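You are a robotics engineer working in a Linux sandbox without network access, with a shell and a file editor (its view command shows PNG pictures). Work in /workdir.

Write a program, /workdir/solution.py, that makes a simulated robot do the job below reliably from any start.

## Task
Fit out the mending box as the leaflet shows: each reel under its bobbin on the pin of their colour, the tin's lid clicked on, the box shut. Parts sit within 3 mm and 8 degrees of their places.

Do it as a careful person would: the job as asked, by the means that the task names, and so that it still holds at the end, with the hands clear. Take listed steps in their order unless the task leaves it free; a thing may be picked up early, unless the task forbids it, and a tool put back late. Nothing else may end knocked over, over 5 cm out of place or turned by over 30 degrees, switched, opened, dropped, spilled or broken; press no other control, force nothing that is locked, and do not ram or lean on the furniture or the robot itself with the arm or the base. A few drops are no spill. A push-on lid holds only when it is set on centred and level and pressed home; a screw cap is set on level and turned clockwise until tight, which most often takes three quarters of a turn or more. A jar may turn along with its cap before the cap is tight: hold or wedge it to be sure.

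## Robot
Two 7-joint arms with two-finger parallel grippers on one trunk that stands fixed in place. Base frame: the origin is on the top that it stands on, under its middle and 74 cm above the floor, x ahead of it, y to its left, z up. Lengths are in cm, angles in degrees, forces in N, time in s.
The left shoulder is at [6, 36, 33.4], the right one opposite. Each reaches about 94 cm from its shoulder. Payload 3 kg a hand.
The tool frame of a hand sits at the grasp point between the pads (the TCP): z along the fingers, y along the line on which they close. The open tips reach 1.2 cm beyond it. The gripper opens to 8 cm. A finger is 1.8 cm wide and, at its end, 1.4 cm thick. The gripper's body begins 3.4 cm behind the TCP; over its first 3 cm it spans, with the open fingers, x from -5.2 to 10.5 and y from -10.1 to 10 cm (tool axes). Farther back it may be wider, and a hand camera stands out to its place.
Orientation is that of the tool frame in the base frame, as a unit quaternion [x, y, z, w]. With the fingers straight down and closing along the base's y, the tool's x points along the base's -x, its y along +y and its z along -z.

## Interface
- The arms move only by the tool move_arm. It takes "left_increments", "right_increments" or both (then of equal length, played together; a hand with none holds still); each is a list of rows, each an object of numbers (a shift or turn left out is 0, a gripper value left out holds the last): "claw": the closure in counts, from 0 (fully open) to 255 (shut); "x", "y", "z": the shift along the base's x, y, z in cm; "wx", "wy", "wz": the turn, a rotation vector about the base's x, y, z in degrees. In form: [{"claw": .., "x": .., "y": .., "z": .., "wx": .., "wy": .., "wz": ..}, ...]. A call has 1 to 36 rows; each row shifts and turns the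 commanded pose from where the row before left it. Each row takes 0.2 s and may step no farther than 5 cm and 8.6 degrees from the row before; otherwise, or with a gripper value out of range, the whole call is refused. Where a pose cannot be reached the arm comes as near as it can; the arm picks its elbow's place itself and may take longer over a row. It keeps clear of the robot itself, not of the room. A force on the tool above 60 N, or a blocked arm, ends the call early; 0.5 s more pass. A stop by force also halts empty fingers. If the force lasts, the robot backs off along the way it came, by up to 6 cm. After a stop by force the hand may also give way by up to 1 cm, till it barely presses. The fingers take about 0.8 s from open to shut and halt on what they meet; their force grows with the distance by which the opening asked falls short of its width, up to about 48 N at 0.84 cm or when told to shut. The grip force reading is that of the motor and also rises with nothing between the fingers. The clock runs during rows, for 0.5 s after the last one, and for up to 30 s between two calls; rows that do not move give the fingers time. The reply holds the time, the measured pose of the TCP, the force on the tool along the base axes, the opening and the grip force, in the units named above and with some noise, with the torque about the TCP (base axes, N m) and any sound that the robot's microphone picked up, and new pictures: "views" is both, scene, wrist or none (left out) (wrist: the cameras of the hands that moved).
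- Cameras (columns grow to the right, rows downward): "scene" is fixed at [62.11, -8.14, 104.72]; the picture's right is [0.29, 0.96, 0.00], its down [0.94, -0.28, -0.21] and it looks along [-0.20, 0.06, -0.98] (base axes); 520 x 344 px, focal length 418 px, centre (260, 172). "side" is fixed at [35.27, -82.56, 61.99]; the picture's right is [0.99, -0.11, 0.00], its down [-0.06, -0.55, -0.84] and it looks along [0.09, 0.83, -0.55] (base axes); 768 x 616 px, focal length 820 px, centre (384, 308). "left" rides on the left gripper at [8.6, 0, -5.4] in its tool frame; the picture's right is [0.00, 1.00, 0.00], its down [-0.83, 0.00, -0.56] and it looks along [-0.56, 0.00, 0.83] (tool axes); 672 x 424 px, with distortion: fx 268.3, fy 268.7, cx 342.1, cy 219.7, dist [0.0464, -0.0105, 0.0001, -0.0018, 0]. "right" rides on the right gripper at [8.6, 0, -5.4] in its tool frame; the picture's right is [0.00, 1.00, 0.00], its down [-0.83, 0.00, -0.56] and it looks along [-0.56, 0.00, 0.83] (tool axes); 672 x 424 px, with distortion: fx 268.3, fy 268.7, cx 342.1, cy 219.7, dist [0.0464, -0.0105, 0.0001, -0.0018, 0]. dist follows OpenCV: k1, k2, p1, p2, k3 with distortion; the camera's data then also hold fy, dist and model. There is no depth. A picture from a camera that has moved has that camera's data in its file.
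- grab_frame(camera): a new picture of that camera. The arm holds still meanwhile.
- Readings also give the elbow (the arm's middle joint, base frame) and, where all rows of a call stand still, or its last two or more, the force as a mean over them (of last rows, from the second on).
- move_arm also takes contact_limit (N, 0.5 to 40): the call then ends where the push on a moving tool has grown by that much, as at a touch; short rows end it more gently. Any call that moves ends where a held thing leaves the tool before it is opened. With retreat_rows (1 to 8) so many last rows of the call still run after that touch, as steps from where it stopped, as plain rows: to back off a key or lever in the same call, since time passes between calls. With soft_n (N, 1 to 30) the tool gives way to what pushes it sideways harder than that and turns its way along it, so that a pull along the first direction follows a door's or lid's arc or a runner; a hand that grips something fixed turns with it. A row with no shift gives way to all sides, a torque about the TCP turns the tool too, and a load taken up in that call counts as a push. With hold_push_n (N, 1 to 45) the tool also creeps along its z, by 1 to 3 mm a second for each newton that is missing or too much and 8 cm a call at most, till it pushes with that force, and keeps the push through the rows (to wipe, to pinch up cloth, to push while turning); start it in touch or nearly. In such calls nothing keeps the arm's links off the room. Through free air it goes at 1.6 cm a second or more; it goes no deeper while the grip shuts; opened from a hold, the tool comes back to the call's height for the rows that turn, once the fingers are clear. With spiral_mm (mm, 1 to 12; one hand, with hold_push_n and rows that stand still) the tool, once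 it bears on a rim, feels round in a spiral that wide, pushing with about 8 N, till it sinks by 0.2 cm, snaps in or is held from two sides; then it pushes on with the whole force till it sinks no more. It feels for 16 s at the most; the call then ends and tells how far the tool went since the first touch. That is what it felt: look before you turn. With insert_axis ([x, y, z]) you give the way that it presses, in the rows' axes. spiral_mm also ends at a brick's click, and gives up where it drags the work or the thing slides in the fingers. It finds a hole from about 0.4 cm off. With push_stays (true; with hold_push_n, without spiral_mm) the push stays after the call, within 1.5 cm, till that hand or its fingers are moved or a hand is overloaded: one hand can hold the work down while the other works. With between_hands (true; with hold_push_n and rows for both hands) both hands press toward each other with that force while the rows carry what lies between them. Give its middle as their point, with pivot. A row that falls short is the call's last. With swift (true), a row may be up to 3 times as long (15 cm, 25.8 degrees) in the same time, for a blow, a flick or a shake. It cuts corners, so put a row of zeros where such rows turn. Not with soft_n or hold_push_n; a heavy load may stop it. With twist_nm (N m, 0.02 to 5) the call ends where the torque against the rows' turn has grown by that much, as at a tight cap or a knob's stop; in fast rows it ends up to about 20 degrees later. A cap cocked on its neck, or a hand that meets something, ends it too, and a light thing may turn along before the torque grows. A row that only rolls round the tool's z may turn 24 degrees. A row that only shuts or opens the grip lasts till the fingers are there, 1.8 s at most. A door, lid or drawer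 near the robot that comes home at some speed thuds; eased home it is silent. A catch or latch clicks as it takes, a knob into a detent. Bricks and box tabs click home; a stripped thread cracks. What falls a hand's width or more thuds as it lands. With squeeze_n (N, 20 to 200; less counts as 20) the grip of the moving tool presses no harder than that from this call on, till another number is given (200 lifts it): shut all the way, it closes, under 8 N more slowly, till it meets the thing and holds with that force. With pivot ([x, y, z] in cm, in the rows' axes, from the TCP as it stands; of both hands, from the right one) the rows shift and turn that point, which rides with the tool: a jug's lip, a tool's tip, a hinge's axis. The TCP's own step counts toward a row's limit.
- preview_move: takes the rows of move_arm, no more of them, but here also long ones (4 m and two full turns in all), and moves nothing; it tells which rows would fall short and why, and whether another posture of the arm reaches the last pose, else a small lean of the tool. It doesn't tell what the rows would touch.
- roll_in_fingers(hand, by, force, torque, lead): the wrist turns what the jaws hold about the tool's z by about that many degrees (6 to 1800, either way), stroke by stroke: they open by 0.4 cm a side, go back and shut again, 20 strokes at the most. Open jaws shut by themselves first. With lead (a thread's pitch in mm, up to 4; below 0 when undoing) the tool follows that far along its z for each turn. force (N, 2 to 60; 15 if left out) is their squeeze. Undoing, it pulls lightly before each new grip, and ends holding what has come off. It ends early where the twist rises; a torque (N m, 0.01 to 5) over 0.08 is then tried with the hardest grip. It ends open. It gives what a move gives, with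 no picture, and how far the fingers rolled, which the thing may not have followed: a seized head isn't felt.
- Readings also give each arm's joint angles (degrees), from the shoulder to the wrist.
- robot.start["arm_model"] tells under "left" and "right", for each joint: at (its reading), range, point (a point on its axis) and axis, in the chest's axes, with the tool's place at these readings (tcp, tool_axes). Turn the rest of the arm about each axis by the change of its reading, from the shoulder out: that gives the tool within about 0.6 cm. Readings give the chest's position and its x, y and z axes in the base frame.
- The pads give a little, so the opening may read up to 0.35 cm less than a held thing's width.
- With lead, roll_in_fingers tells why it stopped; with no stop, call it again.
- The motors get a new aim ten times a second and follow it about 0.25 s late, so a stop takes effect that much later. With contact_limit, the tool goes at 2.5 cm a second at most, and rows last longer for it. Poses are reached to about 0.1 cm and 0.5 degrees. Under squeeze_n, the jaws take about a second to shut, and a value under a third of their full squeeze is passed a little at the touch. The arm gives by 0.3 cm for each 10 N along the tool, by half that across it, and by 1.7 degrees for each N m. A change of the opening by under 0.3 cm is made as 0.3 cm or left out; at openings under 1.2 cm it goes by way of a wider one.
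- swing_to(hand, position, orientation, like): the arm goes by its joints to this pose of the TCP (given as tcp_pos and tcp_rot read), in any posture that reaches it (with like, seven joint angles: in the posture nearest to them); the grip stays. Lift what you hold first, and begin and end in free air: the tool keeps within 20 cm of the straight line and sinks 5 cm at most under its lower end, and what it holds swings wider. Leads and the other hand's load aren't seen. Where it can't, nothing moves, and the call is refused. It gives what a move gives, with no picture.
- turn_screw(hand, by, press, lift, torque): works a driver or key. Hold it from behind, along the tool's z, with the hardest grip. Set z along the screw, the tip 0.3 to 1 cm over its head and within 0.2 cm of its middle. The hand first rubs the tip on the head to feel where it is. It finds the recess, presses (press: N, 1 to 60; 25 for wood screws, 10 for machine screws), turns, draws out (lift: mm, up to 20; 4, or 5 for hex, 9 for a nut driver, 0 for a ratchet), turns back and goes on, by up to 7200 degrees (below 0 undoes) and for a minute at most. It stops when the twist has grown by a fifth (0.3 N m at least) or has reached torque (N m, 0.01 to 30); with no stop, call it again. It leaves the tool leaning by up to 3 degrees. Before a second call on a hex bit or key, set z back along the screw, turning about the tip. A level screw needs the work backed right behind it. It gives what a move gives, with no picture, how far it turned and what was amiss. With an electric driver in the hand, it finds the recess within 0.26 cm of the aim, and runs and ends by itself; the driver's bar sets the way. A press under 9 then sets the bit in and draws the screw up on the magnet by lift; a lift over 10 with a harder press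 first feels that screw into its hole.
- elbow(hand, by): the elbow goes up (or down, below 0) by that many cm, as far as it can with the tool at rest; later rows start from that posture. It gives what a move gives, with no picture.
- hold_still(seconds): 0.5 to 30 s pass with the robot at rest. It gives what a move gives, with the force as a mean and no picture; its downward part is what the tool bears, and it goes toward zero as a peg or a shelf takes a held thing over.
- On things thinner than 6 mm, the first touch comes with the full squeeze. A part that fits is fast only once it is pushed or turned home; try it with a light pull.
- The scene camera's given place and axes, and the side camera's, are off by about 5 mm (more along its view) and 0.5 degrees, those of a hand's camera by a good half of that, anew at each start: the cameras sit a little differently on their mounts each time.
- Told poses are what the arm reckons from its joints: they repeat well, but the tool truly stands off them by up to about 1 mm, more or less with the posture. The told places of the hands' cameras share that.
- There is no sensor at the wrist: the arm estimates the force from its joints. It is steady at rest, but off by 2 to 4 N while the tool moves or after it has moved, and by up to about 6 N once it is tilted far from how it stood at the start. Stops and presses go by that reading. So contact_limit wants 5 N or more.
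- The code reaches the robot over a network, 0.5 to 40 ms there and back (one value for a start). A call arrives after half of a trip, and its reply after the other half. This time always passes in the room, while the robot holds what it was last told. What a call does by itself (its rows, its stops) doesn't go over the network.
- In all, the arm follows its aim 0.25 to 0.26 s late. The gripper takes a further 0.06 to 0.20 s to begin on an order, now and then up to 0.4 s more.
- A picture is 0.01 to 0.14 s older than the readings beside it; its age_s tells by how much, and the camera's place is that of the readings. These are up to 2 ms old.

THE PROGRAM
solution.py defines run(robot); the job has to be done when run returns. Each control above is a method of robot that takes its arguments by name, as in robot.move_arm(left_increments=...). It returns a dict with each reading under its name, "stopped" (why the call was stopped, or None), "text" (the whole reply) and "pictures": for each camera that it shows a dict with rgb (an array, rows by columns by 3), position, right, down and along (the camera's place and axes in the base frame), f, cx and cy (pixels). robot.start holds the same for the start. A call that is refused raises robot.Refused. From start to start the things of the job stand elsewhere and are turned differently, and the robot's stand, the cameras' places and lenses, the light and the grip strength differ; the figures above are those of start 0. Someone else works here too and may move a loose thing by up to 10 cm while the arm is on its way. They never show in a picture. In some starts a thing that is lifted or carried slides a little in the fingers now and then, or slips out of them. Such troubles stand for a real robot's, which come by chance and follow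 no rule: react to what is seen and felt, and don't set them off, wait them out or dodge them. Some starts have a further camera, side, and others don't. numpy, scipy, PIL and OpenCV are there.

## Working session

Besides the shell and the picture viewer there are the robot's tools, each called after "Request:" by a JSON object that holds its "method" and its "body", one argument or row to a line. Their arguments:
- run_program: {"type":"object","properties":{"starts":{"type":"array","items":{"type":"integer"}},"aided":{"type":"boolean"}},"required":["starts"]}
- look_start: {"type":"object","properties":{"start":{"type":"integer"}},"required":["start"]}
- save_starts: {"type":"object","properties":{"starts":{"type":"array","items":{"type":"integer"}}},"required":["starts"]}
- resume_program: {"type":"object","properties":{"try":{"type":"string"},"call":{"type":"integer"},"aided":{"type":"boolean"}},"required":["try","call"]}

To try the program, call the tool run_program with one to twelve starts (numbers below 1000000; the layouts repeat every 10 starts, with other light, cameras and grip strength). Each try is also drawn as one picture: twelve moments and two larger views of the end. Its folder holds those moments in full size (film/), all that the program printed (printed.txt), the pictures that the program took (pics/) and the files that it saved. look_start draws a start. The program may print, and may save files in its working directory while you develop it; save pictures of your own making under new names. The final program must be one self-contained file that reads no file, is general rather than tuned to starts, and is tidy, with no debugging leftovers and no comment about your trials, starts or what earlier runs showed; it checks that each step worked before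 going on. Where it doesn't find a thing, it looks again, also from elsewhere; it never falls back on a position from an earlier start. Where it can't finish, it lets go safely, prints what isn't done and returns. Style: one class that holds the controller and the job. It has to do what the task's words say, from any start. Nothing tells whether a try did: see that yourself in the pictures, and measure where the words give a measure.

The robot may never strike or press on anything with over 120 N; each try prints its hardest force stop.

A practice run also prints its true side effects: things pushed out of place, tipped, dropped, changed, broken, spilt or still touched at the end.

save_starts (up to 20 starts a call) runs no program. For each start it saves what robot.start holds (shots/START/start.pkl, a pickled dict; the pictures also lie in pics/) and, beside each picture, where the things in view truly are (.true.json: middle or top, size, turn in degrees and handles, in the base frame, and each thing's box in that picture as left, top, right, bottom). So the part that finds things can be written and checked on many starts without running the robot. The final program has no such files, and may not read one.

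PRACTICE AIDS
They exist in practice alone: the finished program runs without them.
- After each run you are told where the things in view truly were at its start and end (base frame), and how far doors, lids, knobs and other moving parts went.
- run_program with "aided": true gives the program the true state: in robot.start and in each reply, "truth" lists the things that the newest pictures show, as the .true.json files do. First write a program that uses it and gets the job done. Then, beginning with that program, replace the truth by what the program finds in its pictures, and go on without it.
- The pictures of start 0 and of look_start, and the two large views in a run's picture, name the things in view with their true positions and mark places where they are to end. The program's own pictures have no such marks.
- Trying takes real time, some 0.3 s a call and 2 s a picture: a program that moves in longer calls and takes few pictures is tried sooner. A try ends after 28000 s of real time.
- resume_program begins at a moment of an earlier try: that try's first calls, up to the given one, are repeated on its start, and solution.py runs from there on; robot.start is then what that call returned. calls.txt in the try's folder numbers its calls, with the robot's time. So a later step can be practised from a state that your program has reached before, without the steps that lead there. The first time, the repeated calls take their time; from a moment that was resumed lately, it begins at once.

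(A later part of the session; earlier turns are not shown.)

View /workdir/runs/004_start0/film.png

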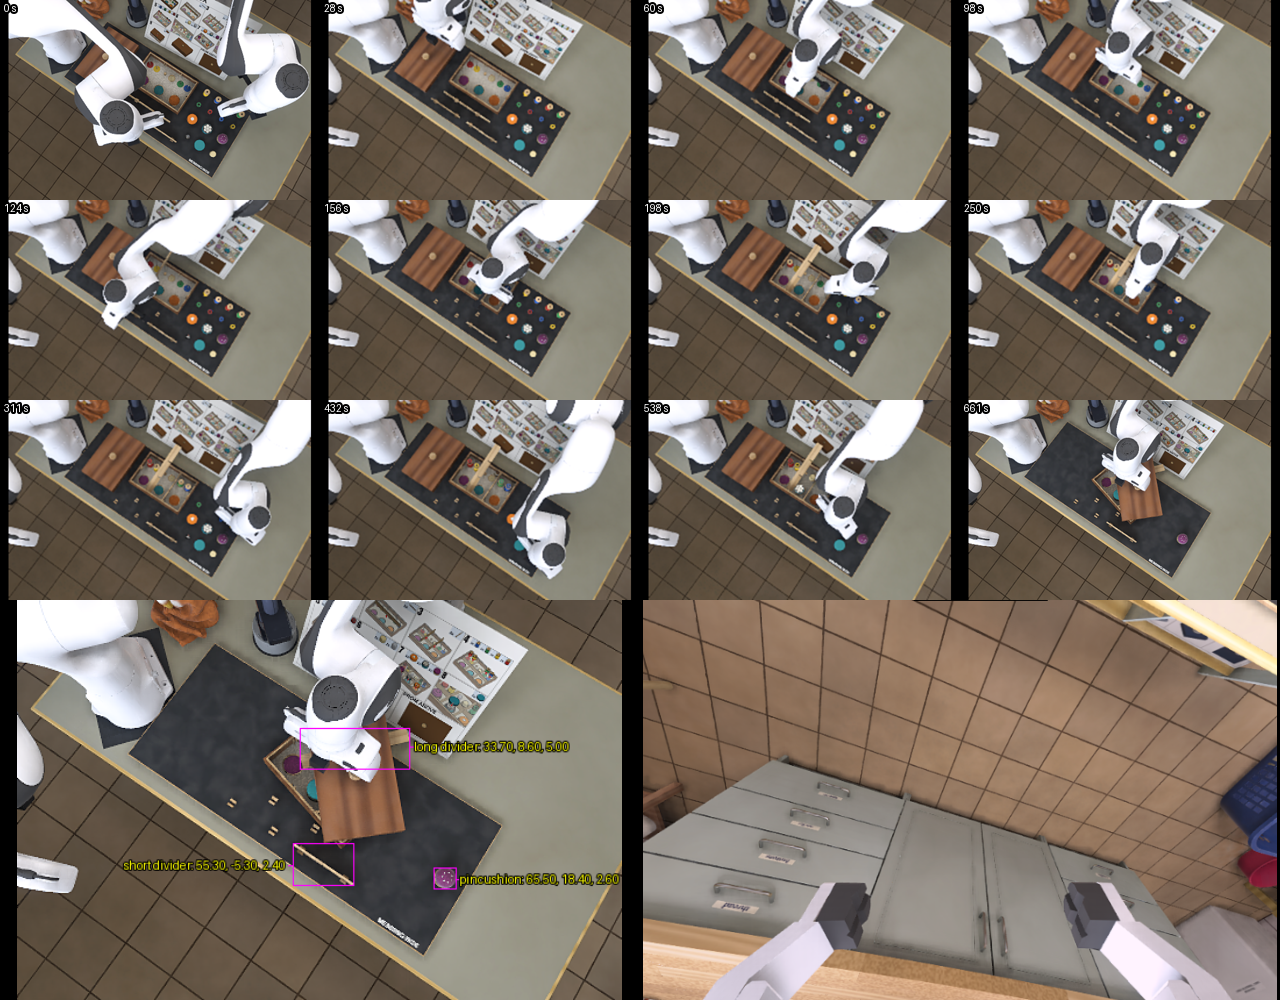

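```bash
cd /workdir && wc -l src/*.py dev/*.py && cat src/a_geometry.py src/b_shapes.py
```

```text
  130 src/a_geometry.py
  243 src/b_shapes.py
  255 src/c_vision.py
  398 src/d_job.py
   29 dev/boxfit.py
    7 dev/build.py
   11 dev/crop.py
   39 dev/debug_tail.py
   16 dev/geo.py
   14 dev/lib.py
   69 dev/meas.py
   13 dev/mont.py
   20 dev/parts.py
   33 dev/prof.py
   19 dev/t1.py
   13 dev/truths.py
 1309 total
"""Fit out the mending box as its leaflet shows, and shut it.

Every thing of the kit has a small model: its edges, its colours and the space
that it takes up. The models are fitted to the hand camera's pictures to find a
thing, to see how it sits in the fingers, and to check it in its place.
Lengths are in cm, angles in degrees, forces in N; poses are 4 x 4 matrices.
"""
from types import SimpleNamespace as Record

import cv2
import numpy as np
from scipy.optimize import least_squares
from scipy.spatial.transform import Rotation

UP = np.array([0.0, 0.0, 1.0])
FINGERS_DOWN = np.diag([-1.0, 1.0, -1.0, 1.0])


# ---------------------------------------------------------------- geometry

def rotation(vector):
    return cv2.Rodrigues(np.radians(np.asarray(vector, float)))[0]


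def rotation_vector(matrix):
    return Rotation.from_matrix(matrix[:3, :3]).as_rotvec(degrees=True)


def frame(x=0.0, y=0.0, z=0.0, yaw=0.0, lean=(0, 0, 0)):
    pose = np.eye(4)
    pose[:3, :3] = rotation(UP * yaw) @ rotation(lean)
    pose[:3, 3] = x, y, z
    return pose


def inverse(pose):
    return np.linalg.inv(pose)


def carry(pose, points):
    return np.asarray(points, float) @ pose[:3, :3].T + pose[:3, 3]


def unit(vectors):
    vectors = np.asarray(vectors, float)
    return vectors / (np.linalg.norm(vectors, axis=-1, keepdims=True) + 1e-12)


def wrap(angle, period=360.0):
    return (angle + period / 2) % period - period / 2


def yaw_of(pose):
    """The part of a pose's turn that is about the vertical."""
    return np.degrees(np.arctan2(pose[1, 0] - pose[0, 1], pose[0, 0] + pose[1, 1]))


def tilt_of(pose):
    return np.degrees(np.arccos(np.clip(pose[2, 2], -1, 1)))


def raised(pose, by):
    return frame(z=by) @ pose


def nudged(pose, step, pivot=(0, 0, 0)):
    """Shift by step[:3] and turn by step[3:] about the body's own point `pivot`."""
    centre = carry(pose, pivot)
    change = np.eye(4)
    change[:3, :3] = rotation(step[3:])
    change[:3, 3] = centre + step[:3] - change[:3, :3] @ centre
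    return change @ pose


def grid(*axes):
    return np.stack(np.meshgrid(*axes, indexing="ij"), -1).reshape(-1, len(axes)).astype(float)


def span(reach, step):
    count = int(np.ceil(reach / step))
    return np.linspace(-reach, reach, 2 * count + 1)


def brick(x, y, z0, z1, half_x, half_y):
    return Record(pose=frame(x, y, (z0 + z1) / 2), round=False,
                  half=np.array([half_x, half_y, (z1 - z0) / 2]))


def drum(x, y, z0, z1, radius):
    block = brick(x, y, z0, z1, radius, radius)
    block.round = True
    return block


def blocks_at(pose, blocks):
    return [Record(pose=pose @ b.pose, half=b.half, round=b.round) for b in blocks]


def distance_to(points, blocks):
    """Signed distance of each point from the nearest block."""
    nearest = np.full(np.shape(points)[:-1], 99.0)
    for block in blocks:
        local = np.abs((points - block.pose[:3, 3]) @ block.pose[:3, :3])
        if block.round:
            local = np.stack([np.hypot(local[..., 0], local[..., 1]), local[..., 2]], -1)
        beyond = local - block.half[-local.shape[-1]:]
        gap = np.linalg.norm(np.maximum(beyond, 0), axis=-1) + np.minimum(beyond.max(-1), 0)
        nearest = np.minimum(nearest, gap)
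    return nearest


def hidden(points, eye, blocks, margin):
    """Which points have a block, grown by the margin, between them and the eye."""
    covered = np.zeros(len(points), bool)
    for block in blocks:
        start = (points - block.pose[:3, 3]) @ block.pose[:3, :3]
        way = (eye - points) @ block.pose[:3, :3] + 1e-9
        half = np.maximum(block.half + margin, 0.01)
        enter = (-np.sign(way) * half - start) / way
        leave = (np.sign(way) * half - start) / way
        enter, leave = enter.max(1), leave.min(1)
        if block.round:
            a = (way[:, :2] ** 2).sum(1)
            b = (way[:, :2] * start[:, :2]).sum(1)
            root = np.sqrt(np.maximum(b * b - a * ((start[:, :2] ** 2).sum(1) - half[0] ** 2), 0))
            enter, leave = np.maximum(enter, (-b - root) / a), np.minimum(leave, (-b + root) / a)
        covered |= np.maximum(enter, 0) < np.minimum(leave, 1)
    return covered


# ------------------------------------------------------------------ models

# Range of hue, range of saturation and least brightness. A pixel may have several names.
# Steel has no brightness of its own: it only has to stand out from its ground.
COLOURS = {
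    "red": (-20, 14, 0.38, 1, 0.12), "orange": (13, 45, 0.4, 1, 0.3), "yellow": (40, 72, 0.45, 1, 0.2),
    "green": (95, 165, 0.25, 1, 0.1), "teal": (163, 203, 0.33, 1, 0.12), "blue": (202, 245, 0.38, 1, 0.12),
    "purple": (275, 352, 0.22, 1, 0.14), "wood": (20, 64, 0.14, 0.72, 0.18), "cream": (25, 85, 0.1, 0.58, 0.25),
    "brown": (2, 42, 0.3, 1, 0.08), "pale": (0, 360, 0, 0.42, 0.45), "steel": (0, 360, 0, 0.3, None),
}
BIT = {name: 1 << i for i, name in enumerate(COLOURS)}


# An edge is a run of rows: point, tangent, the normals of its two faces, and
# whether it is a crease (1) or shows only where it forms the silhouette (0).
def edge_rows(points, tangent, one, other, crease):
    parts = [np.broadcast_to(unit(v), points.shape) for v in (tangent, one, other)]
    return np.hstack([points, *parts, np.full((len(points), 1), float(crease))])


def straight(a, b, one=UP, other=UP, step=0.6):
    a, b = np.array(a, float), np.array(b, float)
    count = max(3, int(np.linalg.norm(b - a) / step))
    return edge_rows(a + (np.arange(count)[:, None] + 0.5) / count * (b - a), b - a, one, other, 1)


def radials(count, phase=0.0):
    angles = (np.arange(count) + phase) * 2 * np.pi / count
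    return np.c_[np.cos(angles), np.sin(angles), np.zeros(count)]


def hoop(x, y, z, radius, one=(0, 1), other=(0, 1), crease=1):
    """A level circle; its faces' normals are given as (outward, upward)."""
    out = radials(int(16 + 16 * radius))
    return edge_rows([x, y, z] + radius * out, np.cross(UP, out),
                     one[0] * out + one[1] * UP, other[0] * out + other[1] * UP, crease)


def border(half_x, half_y, z, one=(0, 1), other=(0, 1)):
    """A level rectangle; its faces' normals are given as (outward, upward)."""
    runs = []
    for out in radials(4):
        ends = [(out + side * np.cross(UP, out)) * [half_x, half_y, 0] + z * UP for side in (-1, 1)]
        runs.append(straight(*ends, one[0] * out + one[1] * UP, other[0] * out + other[1] * UP))
    return np.vstack(runs)


# A patch of colour is a run of rows: point, normal and the colour's bit.
def patch(points, normal, colour):
    bits = sum(BIT[name] for name in colour.split())
    return np.c_[points, np.broadcast_to(normal, points.shape), np.full(len(points), bits)]


def disc(x, y, z, radius, colour):
    return patch([x, y, z] + 0.7 * radius * radials(8), UP, colour)


def make_shape(edges, patches, blocks, key, symmetry):
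    """`key` is the colour that a search starts from; `symmetry` is 0 for round things."""
    edges, patches = np.vstack(edges), np.vstack(patches)
    low, high = edges[:, :3].min(0), edges[:, :3].max(0)
    anchor = patches[patches[:, 6].astype(int) & BIT[key] > 0, :3].mean(0)
    return Record(edges=edges, patches=patches, blocks=blocks, key=BIT[key], anchor=anchor,
                  symmetry=symmetry, middle=(low + high) / 2, half=(high - low) / 2, height=high[2])


def turned(key, profile, drums):
    """A round thing from its profile, foot to top: (radius, height, crease, colour up to the next)."""
    corners = np.array([p[:2] for p in profile], float)
    runs = np.diff(corners, axis=0)
    normals = unit(runs[:, ::-1] * [1, -1])
    edges, patches = [], []
    for i, (radius, z, crease, colour) in enumerate(profile):
        before, after = normals[max(i - 1, 0)], normals[min(i, len(runs) - 1)]
        if radius > 0:
            edges.append(hoop(0, 0, z, radius, before, after, crease))
        if i == len(runs):
            break
        length = np.linalg.norm(runs[i])
        if abs(after[0]) > 0.3 and length > 0.3:
            out = radials(72)
            faces = [after[0] * radials(72, side) + after[1] * UP for side in (-0.5, 0.5)]
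            for share in np.linspace(0, 1, int(length / 0.25) + 2)[1:-1]:
                r, h = corners[i] + share * runs[i]
                edges.append(edge_rows(r * out + h * UP, runs[i][0] * out + runs[i][1] * UP, *faces, 0))
        if colour:
            for k, share in enumerate(np.linspace(0, 1, int(length / 0.7) + 3)[1:-1]):
                r, h = corners[i] + share * runs[i]
                out = radials(12, k / 2)
                patches.append(patch(r * out + h * UP, after[0] * out + after[1] * UP, colour))
    return make_shape(edges, patches, [drum(0, 0, *d) for d in drums], key, 0)


def reel_shape(colour):
    return turned(colour, [(0.4, 0, 1, "wood"), (1.25, 0, 1, ""), (1.25, 0.2, 0, ""), (1.2, 0.25, 0, colour),
                           (1.2, 3.35, 0, ""), (1.25, 3.4, 0, ""), (1.25, 3.6, 1, "wood"), (0.4, 3.6, 1, "")],
                  [(0, 3.6, 1.25)])


def bobbin_shape(colour):
    return turned(colour, [(0.3, 0, 1, ""), (0.45, 0, 1, colour), (0.91, 0, 1, ""), (1.05, 0.02, 1, colour),
                           (1.05, 1.16, 1, ""), (0.91, 1.18, 1, colour), (0.45, 1.18, 1, ""), (0.3, 1.18, 1, "")],
                  [(0, 1.18, 1.05)])


def divider_shape(half, notches, notch_z):
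    """A board 3 cm high and 0.4 cm thick, with notches from its middle to the height notch_z."""
    edges, patches = [], []
    for side in (-1, 1):
        y, face, end = 0.2 * side, (0, side, 0), (side, 0, 0)
        for z, way in ((0, -UP), (3, UP)):
            gaps = [x + d for x in notches for d in (-0.35, 0.35)] if z == notch_z else []
            stops = [0.1 - half, *gaps, half - 0.1]
            for a, b in zip(stops[::2], stops[1::2]):
                edges.append(straight((a, y, z), (b, y, z), way, face, 0.4))
                x = b if side > 0 else a
                edges.append(straight((x, -0.12, z), (x, 0.12, z), way, way, 0.04))
        for x in (-half, half):
            edges.append(straight((x, y, 0.3), (x, y, 2.7), face, (x, 0, 0), 0.3))
        for x in notches:
            for d in (-0.23, 0.23):
                edges.append(straight((x + d, y, 1.5), (x + d, y, 0.3 + 0.8 * notch_z), face, face, 0.3))
        patches.append(patch(grid(span(half - 0.5, 1.3), [y], [1, 2.4]), face, "wood"))
        patches.append(patch(grid([half * side], [0], [1.5]), end, "wood"))
    patches.append(patch(grid(span(half - 0.5, 2.6), [0], [3]), UP, "wood pale"))
    return make_shape(edges, patches, [brick(0, 0, 0, 3, half, 0.2)], "wood", 180)


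def lid_shape():
    knob = turned("wood", [(1.5, 4.25, 1, "wood"), (1.5, 5.31, 1, ""), (1.2, 5.6, 1, "wood pale"), (0, 5.6, 0, "")],
                  [(3.15, 5.31, 1.5)])
    edges = [border(12.8, 8.3, 3.15, other=(1, 0)), border(12.8, 8.3, 0, (1, 0), (0, -1)), knob.edges]
    top = patch(grid([-11.8, -8, -4.5, 4.5, 8, 11.8], [-7.3, -3.5, 3.5, 7.3], [3.15]), UP, "brown")
    return make_shape(edges, [top, top, knob.patches], [brick(0, 0, 0, 3.15, 12.8, 8.3)] + knob.blocks, "wood", 180)


# The box's frame is in the middle of its floor, with the pins on the side of +y.
PINS = {"red": -9.9, "yellow": -6.3, "green": 6.3, "blue": 9.9}
SEATS = {"purple": (-8.1, 2.41), "teal": (0.0, 2.41), "orange": (8.1, 2.51)}
ROW = 3.85
PEG_X, WAX_X, CROSSING_X = -1.8, 1.7, 4.0
PIN_TOP, LIP_TOP, WALL_TOP, BOX_FOOT = 4.9, 3.4, 2.7, -0.52


def box_shape():
    edges = [border(12, 7.5, 0.02), border(12, 7.5, WALL_TOP, (-1, 0), (-1, 0)), border(12, 7.5, LIP_TOP),
             border(12.22, 7.72, LIP_TOP), border(12.8, 8.3, WALL_TOP)]
    patches = [patch(grid([-10.5, -5.5, -2, 2, 5.5, 10.5], [0.8], [0]), UP, "pale")]
    blocks = [drum(PEG_X, ROW, 0, 1.4, 0.6), drum(WAX_X, ROW, 0, 0.5, 1.57)]
    edges += [hoop(WAX_X, ROW, 0.49, r) for r in (1.41, 1.57)]
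    for colour, x in PINS.items():
        edges.append(hoop(x, ROW, 0.02, 1.545))
        patches.append(disc(x, ROW, 0.02, 1.545, colour))
        blocks.append(drum(x, ROW, 0, PIN_TOP, 0.35))
    for colour, (x, radius) in SEATS.items():
        edges += [hoop(x, -ROW, 0.495, r) for r in (radius, radius - 0.14)]
        patches.append(disc(x, -ROW, 0.5, radius, colour))
        blocks.append(drum(x, -ROW, 0, 0.5, radius))
    for side in (-1, 1):
        blocks += [brick(12.4 * side, 0, BOX_FOOT, WALL_TOP, 0.4, 8.3), brick(12.17 * side, 0, 0, LIP_TOP, 0.17, 7.85),
                   brick(0, 7.9 * side, BOX_FOOT, WALL_TOP, 12.8, 0.4), brick(0, 7.67 * side, 0, LIP_TOP, 12.35, 0.17)]
        for d in (-0.46, 0.46):
            blocks.append(brick(11.75 * side, d, 0, 2.4, 0.25, 0.23))
            blocks += [brick(x + d, 7.25 * side, 0, 2.4, 0.23, 0.25) for x in (-CROSSING_X, CROSSING_X)]
    return make_shape(edges, patches, blocks, "teal", 360)


BOX = box_shape()
THIMBLE = turned("steel", [(0.8, 0, 1, ""), (0.95, 0, 0, ""), (0.95, 0.65, 1, ""), (0.9, 1.58, 1, ""),
                           (0.85, 2.03, 1, "steel"), (0, 2.2, 0, "")], [(0, 1.5, 0.95), (0, 2.05, 0.85)])
WAX = turned("cream", [(0, 0, 0, "pale"), (1.1, 0, 1, ""), (1.25, 0.13, 1, "cream"), (1.25, 1.61, 1, ""),
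                       (1.07, 1.8, 1, "pale"), (0, 1.8, 0, "")], [(0.1, 1.65, 1.25), (0, 1.8, 1.07)])
CUSHION = turned("purple", [(0, 0, 0, "wood"), (2.0, 0, 0, ""), (2.1, 0.1, 1, "wood"), (2.1, 1.35, 1, ""),
                            (2.17, 1.8, 0, "purple"), (2.05, 2.3, 0, "purple"), (1.75, 2.75, 0, "purple"),
                            (1.1, 3.15, 0, "purple"), (0, 3.3, 0, "")], [(0, 2.2, 2.12), (0, 2.8, 1.7), (0, 3.2, 1)])
TIN = turned("teal", [(0, 0, 0, "teal"), (2.0, 0, 0, ""), (2.1, 0.12, 1, "teal"), (2.1, 1.65, 1, ""),
                      (1.95, 1.66, 0, ""), (1.95, 2.23, 1, ""), (1.81, 2.31, 1, ""), (1.45, 2.35, 0, "pale"),
                      (0.95, 2.35, 0, ""), (0.55, 2.35, 1, "pale"), (0.25, 2.35, 0, "")],
             [(0, 1.65, 2.1), (0, 2.25, 1.95)])
TAPE = turned("orange", [(0, 0, 0, "orange"), (2.0, 0, 1, ""), (2.2, 0.22, 1, "orange"), (2.2, 1.62, 1, ""),
                         (2.0, 1.81, 1, "orange"), (0.7, 1.83, 1, "pale"), (0, 1.83, 0, "")],
              [(0.2, 1.65, 2.2), (0, 1.8, 2.0)])
TIN_LID = turned("teal", [(0, 0.01, 0, "teal"), (2.28, 0.01, 1, "teal"), (2.29, 0.72, 0, ""),
                          (2.24, 0.97, 1, "teal"), (0, 0.98, 0, "")], [(0, 0.95, 2.28)])


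# The hand's frame is at the grasp point, z up the fingers, x the way that its camera looks.
FINGER_TIP = 1.2


def finger_blocks(width):
    blocks = []
    for side in (-1, 1):
        shank = brick(0, 0, -1.3, 1.3, 1.15, 0.5)
        shank.pose = frame(0, side * (width / 2 + 1.6), 1.6, lean=(-36 * side, 0, 0))
        blocks += [brick(0, side * (width / 2 + 0.7), -FINGER_TIP, 0.8, 1.2, 0.7), shank]
    return blocks


def finger_points(width):
    """Points on the outsides of the fingers."""
    profile = [(0, -1.2), (0.45, -1.2), (0.9, -1.2), (1.35, -1.2), (1.38, -0.7), (1.4, -0.2), (1.45, 0.2),
               (1.55, 0.6), (1.75, 1.0), (2.0, 1.4), (2.2, 1.8), (2.45, 2.2), (2.6, 2.8), (2.65, 3.4)]
    return np.array([(x, side * (width / 2 + y), z) for y, z in profile for side in (-1, 1) for x in span(0.95, 0.5)])


PALM_POINTS = np.vstack([grid(span(2.4, 0.6), span(10, 0.6), [3.4]), grid([3, 4, 5.2], span(2.4, 0.8), [4]),
                         grid([-3.2, 3.2], span(10.4, 2), [6, 10]), grid([-10.5, -9.2, -8, -6.8], span(2.2, 1.1), [4.2]),
                         grid([-12.2], span(2.2, 1.1), [7, 9])])
# The lines between the black pads and the white fingers, with the hand fully open.
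PAD_LINES = np.vstack([straight(a, b, step=0.1) for y in (-4.77, 4.77) for a, b in
                       (((-1.139, y, 0.5), (-1.139, y, -0.6)), ((-1.0, y, 0.669), (0.7, y, 0.669)))])


def kit():
    """The things to fit, in the leaflet's order.

    home: its pose in the box. grip: the grasp point in its own frame. across: the
    hand's yaw in that frame, where it matters. entry: how far above its home it
    first meets what guides it.
    """
    def thing(name, shape, home, grip, width, entry, across=0):
        return Record(name=name, shape=shape, home=home, grip=grip, width=width, entry=entry,
                      across=across, pose=None, done=False)

    short = divider_shape(7.45, [0], 0)
    things = [thing("long divider", divider_shape(11.95, [-CROSSING_X, CROSSING_X], 3), frame(), (0, 0, 2.6), 0.4, 3.4)]
    things += [thing(f"{side} short divider", short, frame(x, yaw=90), (-1.7, 0, 2.6), 0.4, 3.4)
               for side, x in (("left", -CROSSING_X), ("right", CROSSING_X))]
    things += [thing(f"{colour} reel", reel_shape(colour), frame(x, ROW, 0.02), (0, 0, 3.0), 2.5, PIN_TOP)
               for colour, x in PINS.items()]
    things += [thing(f"{colour} bobbin", bobbin_shape(colour), frame(x, ROW, 3.62), (0, 0, 1.35), 2.1, PIN_TOP - 3.6)
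               for colour, x in PINS.items()]
    return things + [
        thing("thimble", THIMBLE, frame(PEG_X, ROW), (0, 0, 1.85), 1.85, 1.4),
        thing("wax cake", WAX, frame(WAX_X, ROW, 0.02), (0, 0, 1.9), 2.5, 0.5),
        thing("pincushion", CUSHION, frame(SEATS["purple"][0], -ROW, 0.02), (0, 0, 1.9), 4.3, 0.5),
        thing("button tin", TIN, frame(SEATS["teal"][0], -ROW, 0.02), (0, 0, 1.9), 4.2, 0.5),
        thing("tape measure", TAPE, frame(SEATS["orange"][0], -ROW, 0.02), (0, 0, 1.9), 4.4, 0.5),
        thing("tin's lid", TIN_LID, frame(SEATS["teal"][0], -ROW, 1.55), (0, 0, 1.35), 4.57, 0.85),
        thing("box's lid", lid_shape(), frame(z=WALL_TOP), (0, 0, 4.75), 3.0, LIP_TOP - WALL_TOP, across=90)]
```

```bash
cd /workdir && cat src/c_vision.py
```

```text
# ------------------------------------------------------------------ vision

def camera_pose(picture):
    left, _, right = np.linalg.svd(np.array([picture[k] for k in ("right", "down", "along")], float).T)
    pose = frame(*picture["position"])
    pose[:3, :3] = left @ right
    return pose


def make_view(picture, pose, balance=(1, 1, 1), blocks=()):
    """A picture with its camera, its colour names, its edge directions and what stands before it."""
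    image = np.asarray(picture["rgb"], np.float32)
    smooth = cv2.GaussianBlur(image, (0, 0), 0.7)
    hue, saturation, value = cv2.split(cv2.cvtColor(smooth * np.float32(balance) / 255, cv2.COLOR_RGB2HSV))
    names = np.zeros(hue.shape, np.int32)
    ground = cv2.medianBlur(np.uint8(255 * value.clip(0, 1)), 101) / 255
    for name, (h0, h1, s0, s1, darkest) in COLOURS.items():
        lit = abs(value - ground) > 0.04 + 0.2 * ground if darkest is None else value >= darkest
        names += BIT[name] * (((hue - h0) % 360 <= h1 - h0) & (saturation >= s0) & (saturation <= s1) & lit)
    gx, gy = cv2.Scharr(smooth, -1, 1, 0) / 32, cv2.Scharr(smooth, -1, 0, 1) / 32
    xx, xy, yy = (gx * gx).sum(2), (gx * gy).sum(2), (gy * gy).sum(2)
    grain = max(9.0, 6 * float(np.percentile(xx + yy, 30)))
    level = cv2.dilate(xx + yy, np.ones((3, 3), np.uint8)) + grain
    return Record(image=image, names=names, lines={0: np.dstack([xx - yy, 2 * xy]) / level[..., None]},
                  grain=np.sqrt(grain), pose=pose, blocks=list(blocks),
                  focal=np.array([picture["f"], picture.get("fy", picture["f"])], float),
                  centre=np.array([picture["cx"], picture["cy"]], float),
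                  dist=np.array(picture.get("dist", np.zeros(5)), float))


def project(view, points, pose=None):
    pose = view.pose if pose is None else pose
    local = (points - pose[:3, 3]) @ pose[:3, :3]
    depth = np.maximum(local[..., 2], 0.05)
    x, y = np.clip(local[..., 0] / depth, -3, 3), np.clip(local[..., 1] / depth, -3, 3)
    k1, k2, p1, p2, k3 = view.dist
    r2 = np.minimum(x * x + y * y, 4)
    gain = 1 + r2 * (k1 + r2 * (k2 + r2 * k3))
    bent = [x * gain + 2 * p1 * x * y + p2 * (r2 + 2 * x * x), y * gain + p1 * (r2 + 2 * y * y) + 2 * p2 * x * y]
    return np.stack(bent, -1) * view.focal + view.centre


def on_level(view, pixels, z):
    """Where the pixels' rays meet the level z."""
    lens = np.array([[view.focal[0], 0, view.centre[0]], [0, view.focal[1], view.centre[1]], [0, 0, 1]])
    flat = cv2.undistortPoints(np.array(pixels, float).reshape(-1, 1, 2), lens, view.dist)[:, 0]
    rays = np.c_[flat, np.ones(len(flat))] @ view.pose[:3, :3].T
    return view.pose[:3, 3] + rays * (z - view.pose[2, 3]) / np.minimum(rays[:, 2:], -1e-3)


def in_picture(view, pixels, rim=4):
    rows, columns = view.names.shape
    return np.all((pixels > rim) & (pixels < [columns - 1 - rim, rows - 1 - rim]), axis=-1)


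def pixel_values(image, pixels):
    whole = np.rint(pixels).astype(int)
    return image[whole[..., 1].clip(0, image.shape[0] - 1), whole[..., 0].clip(0, image.shape[1] - 1)]


def in_sight(view, shape, pose, points, blocks):
    """Which of a shape's own points are in the picture with nothing before them."""
    eye, world = view.pose[:3, 3], carry(pose, points)
    return (in_picture(view, project(view, world))
            & ~hidden(points, carry(inverse(pose), eye), shape.blocks, -0.09)
            & ~hidden(world, eye, view.blocks, -0.1) & ~hidden(world, eye, blocks, 0.03))


def outline(view, shape, pose, blocks=()):
    """The edge rows of a shape that the view shows."""
    rows = shape.edges
    sight = unit(carry(inverse(pose), view.pose[:3, 3]) - rows[:, :3])
    one, other = (sight * rows[:, 6:9]).sum(1) > 0, (sight * rows[:, 9:12]).sum(1) > 0
    rows = rows[np.where(rows[:, 12] > 0, one | other, one ^ other) & (abs((sight * rows[:, 3:6]).sum(1)) < 0.97)]
    return rows[in_sight(view, shape, pose, rows[:, :3], blocks)]


def carry_all(poses, points):
    return points @ poses[:, :3, :3].transpose(0, 2, 1) + poses[:, None, :3, 3]


def edge_pixels(view, rows, poses):
    """The pixels of edge rows under each of the poses, and the edges' directions there."""
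    pixels = project(view, carry_all(poses, rows[:, :3]))
    return pixels, unit(project(view, carry_all(poses, rows[:, :3] + 0.01 * rows[:, 3:6])) - pixels)


def edge_scores(view, rows, poses, blur=0):
    """For each pose, from -1 to 1, how well the rows lie on the picture's edges."""
    if len(rows) == 0:
        return np.zeros(len(poses))
    if blur not in view.lines:
        view.lines[blur] = cv2.GaussianBlur(view.lines[0], (0, 0), blur)
    pixels, way = edge_pixels(view, rows, poses)
    lines = pixel_values(view.lines[blur], pixels)
    agree = lines[..., 0] * (way[..., 1] ** 2 - way[..., 0] ** 2) - lines[..., 1] * 2 * way[..., 0] * way[..., 1]
    return (agree * in_picture(view, pixels, 1)).mean(1)


def colour_scores(view, patches, poses):
    """For each pose, the share of the patches facing the camera that show their colour."""
    points = carry_all(poses, patches[:, :3])
    normals = patches[:, 3:6] @ poses[:, :3, :3].transpose(0, 2, 1)
    pixels = project(view, points)
    facing = np.clip((unit(view.pose[:3, 3] - points) * normals).sum(2) - 0.05, 0, 0.4)
    weight = facing * in_picture(view, pixels, 0)
    right = pixel_values(view.names, pixels) & patches[:, 6].astype(int) > 0
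    return (weight * right).sum(1) / np.maximum(weight.sum(1), 0.6 * facing.sum(1) + 1e-6)


def trace(view, rows, pose, reach):
    """For each edge row the picture's edge within `reach` pixels: model points, pixels and normals."""
    if len(rows) == 0:
        return Record(points=np.zeros((0, 3)), pixels=np.zeros((0, 2)), normals=np.zeros((0, 2)))
    pixels, way = (part[0] for part in edge_pixels(view, rows, pose[None]))
    normals = way[:, ::-1] * [-1, 1]
    steps = span(reach + 1, 0.25)
    profile = 0
    for aside in (-1, 0, 1):
        at = np.float32((pixels + aside * way)[:, None] + steps[:, None] * normals[:, None])
        profile += cv2.remap(view.image, at[..., 0], at[..., 1], cv2.INTER_CUBIC, borderMode=cv2.BORDER_REPLICATE) / 3
    slope, steps = np.linalg.norm(profile[:, 6:] - profile[:, :-6], axis=2), steps[4:-4]
    before, here, after = slope[:, :-2], slope[:, 1:-1], slope[:, 2:]
    merit = np.sqrt(here) * np.exp(-(steps / reach) ** 2) * (here >= before) * (here > after) * (here > 2 * view.grain)
    best = np.arange(len(rows)), merit.argmax(1)
    offset = steps[best[1]] + 0.125 * (before - after)[best] / np.minimum((before - 2 * here + after)[best], -1e-6)
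    found = merit[best] > 0
    return Record(points=rows[found, :3], pixels=(pixels + offset[:, None] * normals)[found], normals=normals[found])


def misses(view, traced, pose, camera=None):
    return ((project(view, carry(pose, traced.points), camera) - traced.pixels) * traced.normals).sum(1)


def fit(views, shape, pose, slack, blocks=(), axes=np.eye(3), reaches=(3, 2, 1.5)):
    """Draw a shape's outline onto the pictures' edges.

    `slack` tells how far the pose is expected to shift along, and turn about, the given axes.
    """
    basis = np.kron(np.eye(2), axes) * slack
    basis = basis[:, np.asarray(slack) > 0]
    change = np.zeros(basis.shape[1])

    def posed(values):
        return nudged(pose, basis @ values, shape.middle)

    def errors(values, traces):
        trial = posed(values)
        return np.concatenate([misses(view, traced, trial) for view, traced in zip(views, traces)])

    for reach in reaches:
        now = posed(change)
        traces = [trace(view, outline(view, shape, now, blocks), now, reach) for view in views]
        for _ in range(3):
            error = errors(change, traces)
            slopes = np.array([errors(change + d, traces) - error for d in 1e-3 * np.eye(len(change))]) / 1e-3
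            weighted = slopes / (1 + (4 * error / reach) ** 2)
            change = change - np.linalg.solve(weighted @ slopes.T + np.eye(len(change)), weighted @ error + change)
    return posed(change)


def judge(view, shape, pose, blocks=()):
    """A sighting: the pose, and from 0 to 1 how well its edges and colours agree with the picture."""
    rows = outline(view, shape, pose, blocks)
    patches = shape.patches[in_sight(view, shape, pose, shape.patches[:, :3], blocks)]
    edges = edge_scores(view, rows, pose[None])[0] * min(1, len(rows) / 20)
    colours = colour_scores(view, patches, pose[None])[0]
    return Record(pose=pose, edges=edges, colours=colours, score=max(edges, 0) * colours)


def best_step(view, shape, pose, steps, blur, blocks=(), pivot=None):
    """Of the poses that these shifts and turns lead to, the one that fits the edges best."""
    rows = outline(view, shape, pose, blocks)
    rows = rows[::1 + len(rows) // 150]
    centre = carry(pose, shape.middle) if pivot is None else pivot
    changes = np.tile(np.eye(4), (len(steps), 1, 1))
    changes[:, :3, :3] = Rotation.from_rotvec(steps[:, 3:], degrees=True).as_matrix()
    changes[:, :3, 3] = centre + steps[:, :3] - changes[:, :3, :3] @ centre
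    poses = changes @ pose
    return poses[edge_scores(view, rows, poses, blur).argmax()]


def home_in(view, shape, pose, blocks=(), height=0.1):
    """Refine the rough pose of a thing at rest whose height is known to within `height`."""
    middle = carry(pose, shape.middle)
    sight = middle - view.pose[:3, 3]
    pixel = np.linalg.norm(sight) / view.focal[0]
    turns = bool(shape.symmetry) or abs(pose[2, 2]) < 0.99
    degree = np.degrees(1 / shape.half.max())
    for reach, step, blur in ((max(0.6, 3 * pixel), 2 * pixel, 2), (2 * pixel, 0.7 * pixel, 0.7)):
        yaws = span(reach * degree, step * degree) if turns else [0]
        steps = grid(span(reach, step), span(reach, step), [0], [0], [0], yaws)
        pose = best_step(view, shape, pose, steps, blur, blocks)
        if height > 0.15:
            steps = np.outer(span(height, 0.1), np.r_[sight / sight[2], 0, 0, 0])
            pose = best_step(view, shape, pose, steps, blur, blocks)
    return judge(view, shape, fit([view], shape, pose, (1, 1, height / 3, 0, 0, 10 * turns), blocks), blocks)


def search(view, shape, rests, near, radius, blocks=(), height=0.1, count=4):
    """Sightings of a shape within `radius` of `near`, best first.

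    `rests` are the poses, on the vertical through the origin, in which it may lie.
    """
    pixels = np.argwhere(view.names[::2, ::2] & shape.key)[:, ::-1] * 2
    if len(pixels) == 0:
        return []
    poses, scores, seeds = [], [], {}
    for rest in rests:
        anchor = carry(rest, shape.anchor)
        level = round(anchor[2], 1)
        if level not in seeds:
            seeds[level] = seed_places(on_level(view, pixels, level)[:, :2], near[:2], radius + np.hypot(*anchor[:2]),
                                       0 if shape.symmetry else shape.half[0])
        trials = np.tile(rest, (len(seeds[level]), 1, 1))
        trials[:, :2, 3] += seeds[level] - anchor[:2]
        if len(trials):
            trials = trials[colour_scores(view, shape.patches[::5], trials) > 0.4]
        if len(trials):
            poses.append(trials)
            scores.append(colour_scores(view, shape.patches, trials) - 0.6 * spill_scores(view, shape, trials))
    if not poses:
        return []
    poses, scores = np.vstack(poses), np.concatenate(scores)
    middles = carry_all(poses, shape.middle[None])[:, 0]
    sightings = []
    while len(sightings) < count and scores.max() > 0.2:
        best = scores.argmax()
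        sightings.append(home_in(view, shape, poses[best], blocks, height))
        alike = poses[:, :3, 2] @ poses[best, :3, 2] > 0.8
        scores[alike & (np.linalg.norm(middles - middles[best], axis=1) < 1.0)] = 0
    return sorted(sightings, key=lambda sighting: -sighting.score)


def seed_places(points, near, radius, grow, step=0.35):
    """The nodes of a grid within `radius` of `near` that lie within `grow` of any of the points."""
    half = int((radius + grow) / step) + 1
    cells = np.rint((points - near) / step).astype(int)
    cells = cells[np.abs(cells).max(1) <= half] + half
    marks = np.zeros((2 * half + 1,) * 2, np.uint8)
    marks[cells[:, 0], cells[:, 1]] = 1
    marks = cv2.dilate(marks, cv2.getStructuringElement(cv2.MORPH_ELLIPSE, (2 * int(grow / step) + 3,) * 2))
    offsets = (np.argwhere(marks) - half) * step
    return near + offsets[np.linalg.norm(offsets, axis=1) <= radius]


def spill_scores(view, shape, poses):
    """For each pose, the share of a ring just outside the silhouette that has the shape's key colour."""
    pixels = project(view, carry_all(poses, shape.edges[::1 + len(shape.edges) // 60, :3]))
    ways = radials(12)[:, :2]
    rim = np.take_along_axis(pixels, (pixels @ ways.T).argmax(1)[..., None], axis=1)
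    scale = view.focal[0] / np.linalg.norm(poses[:, :3, 3] - view.pose[:3, 3], axis=1)
    return (pixel_values(view.names, rim + 0.55 * scale[:, None, None] * ways) & shape.key > 0).mean(1)
```

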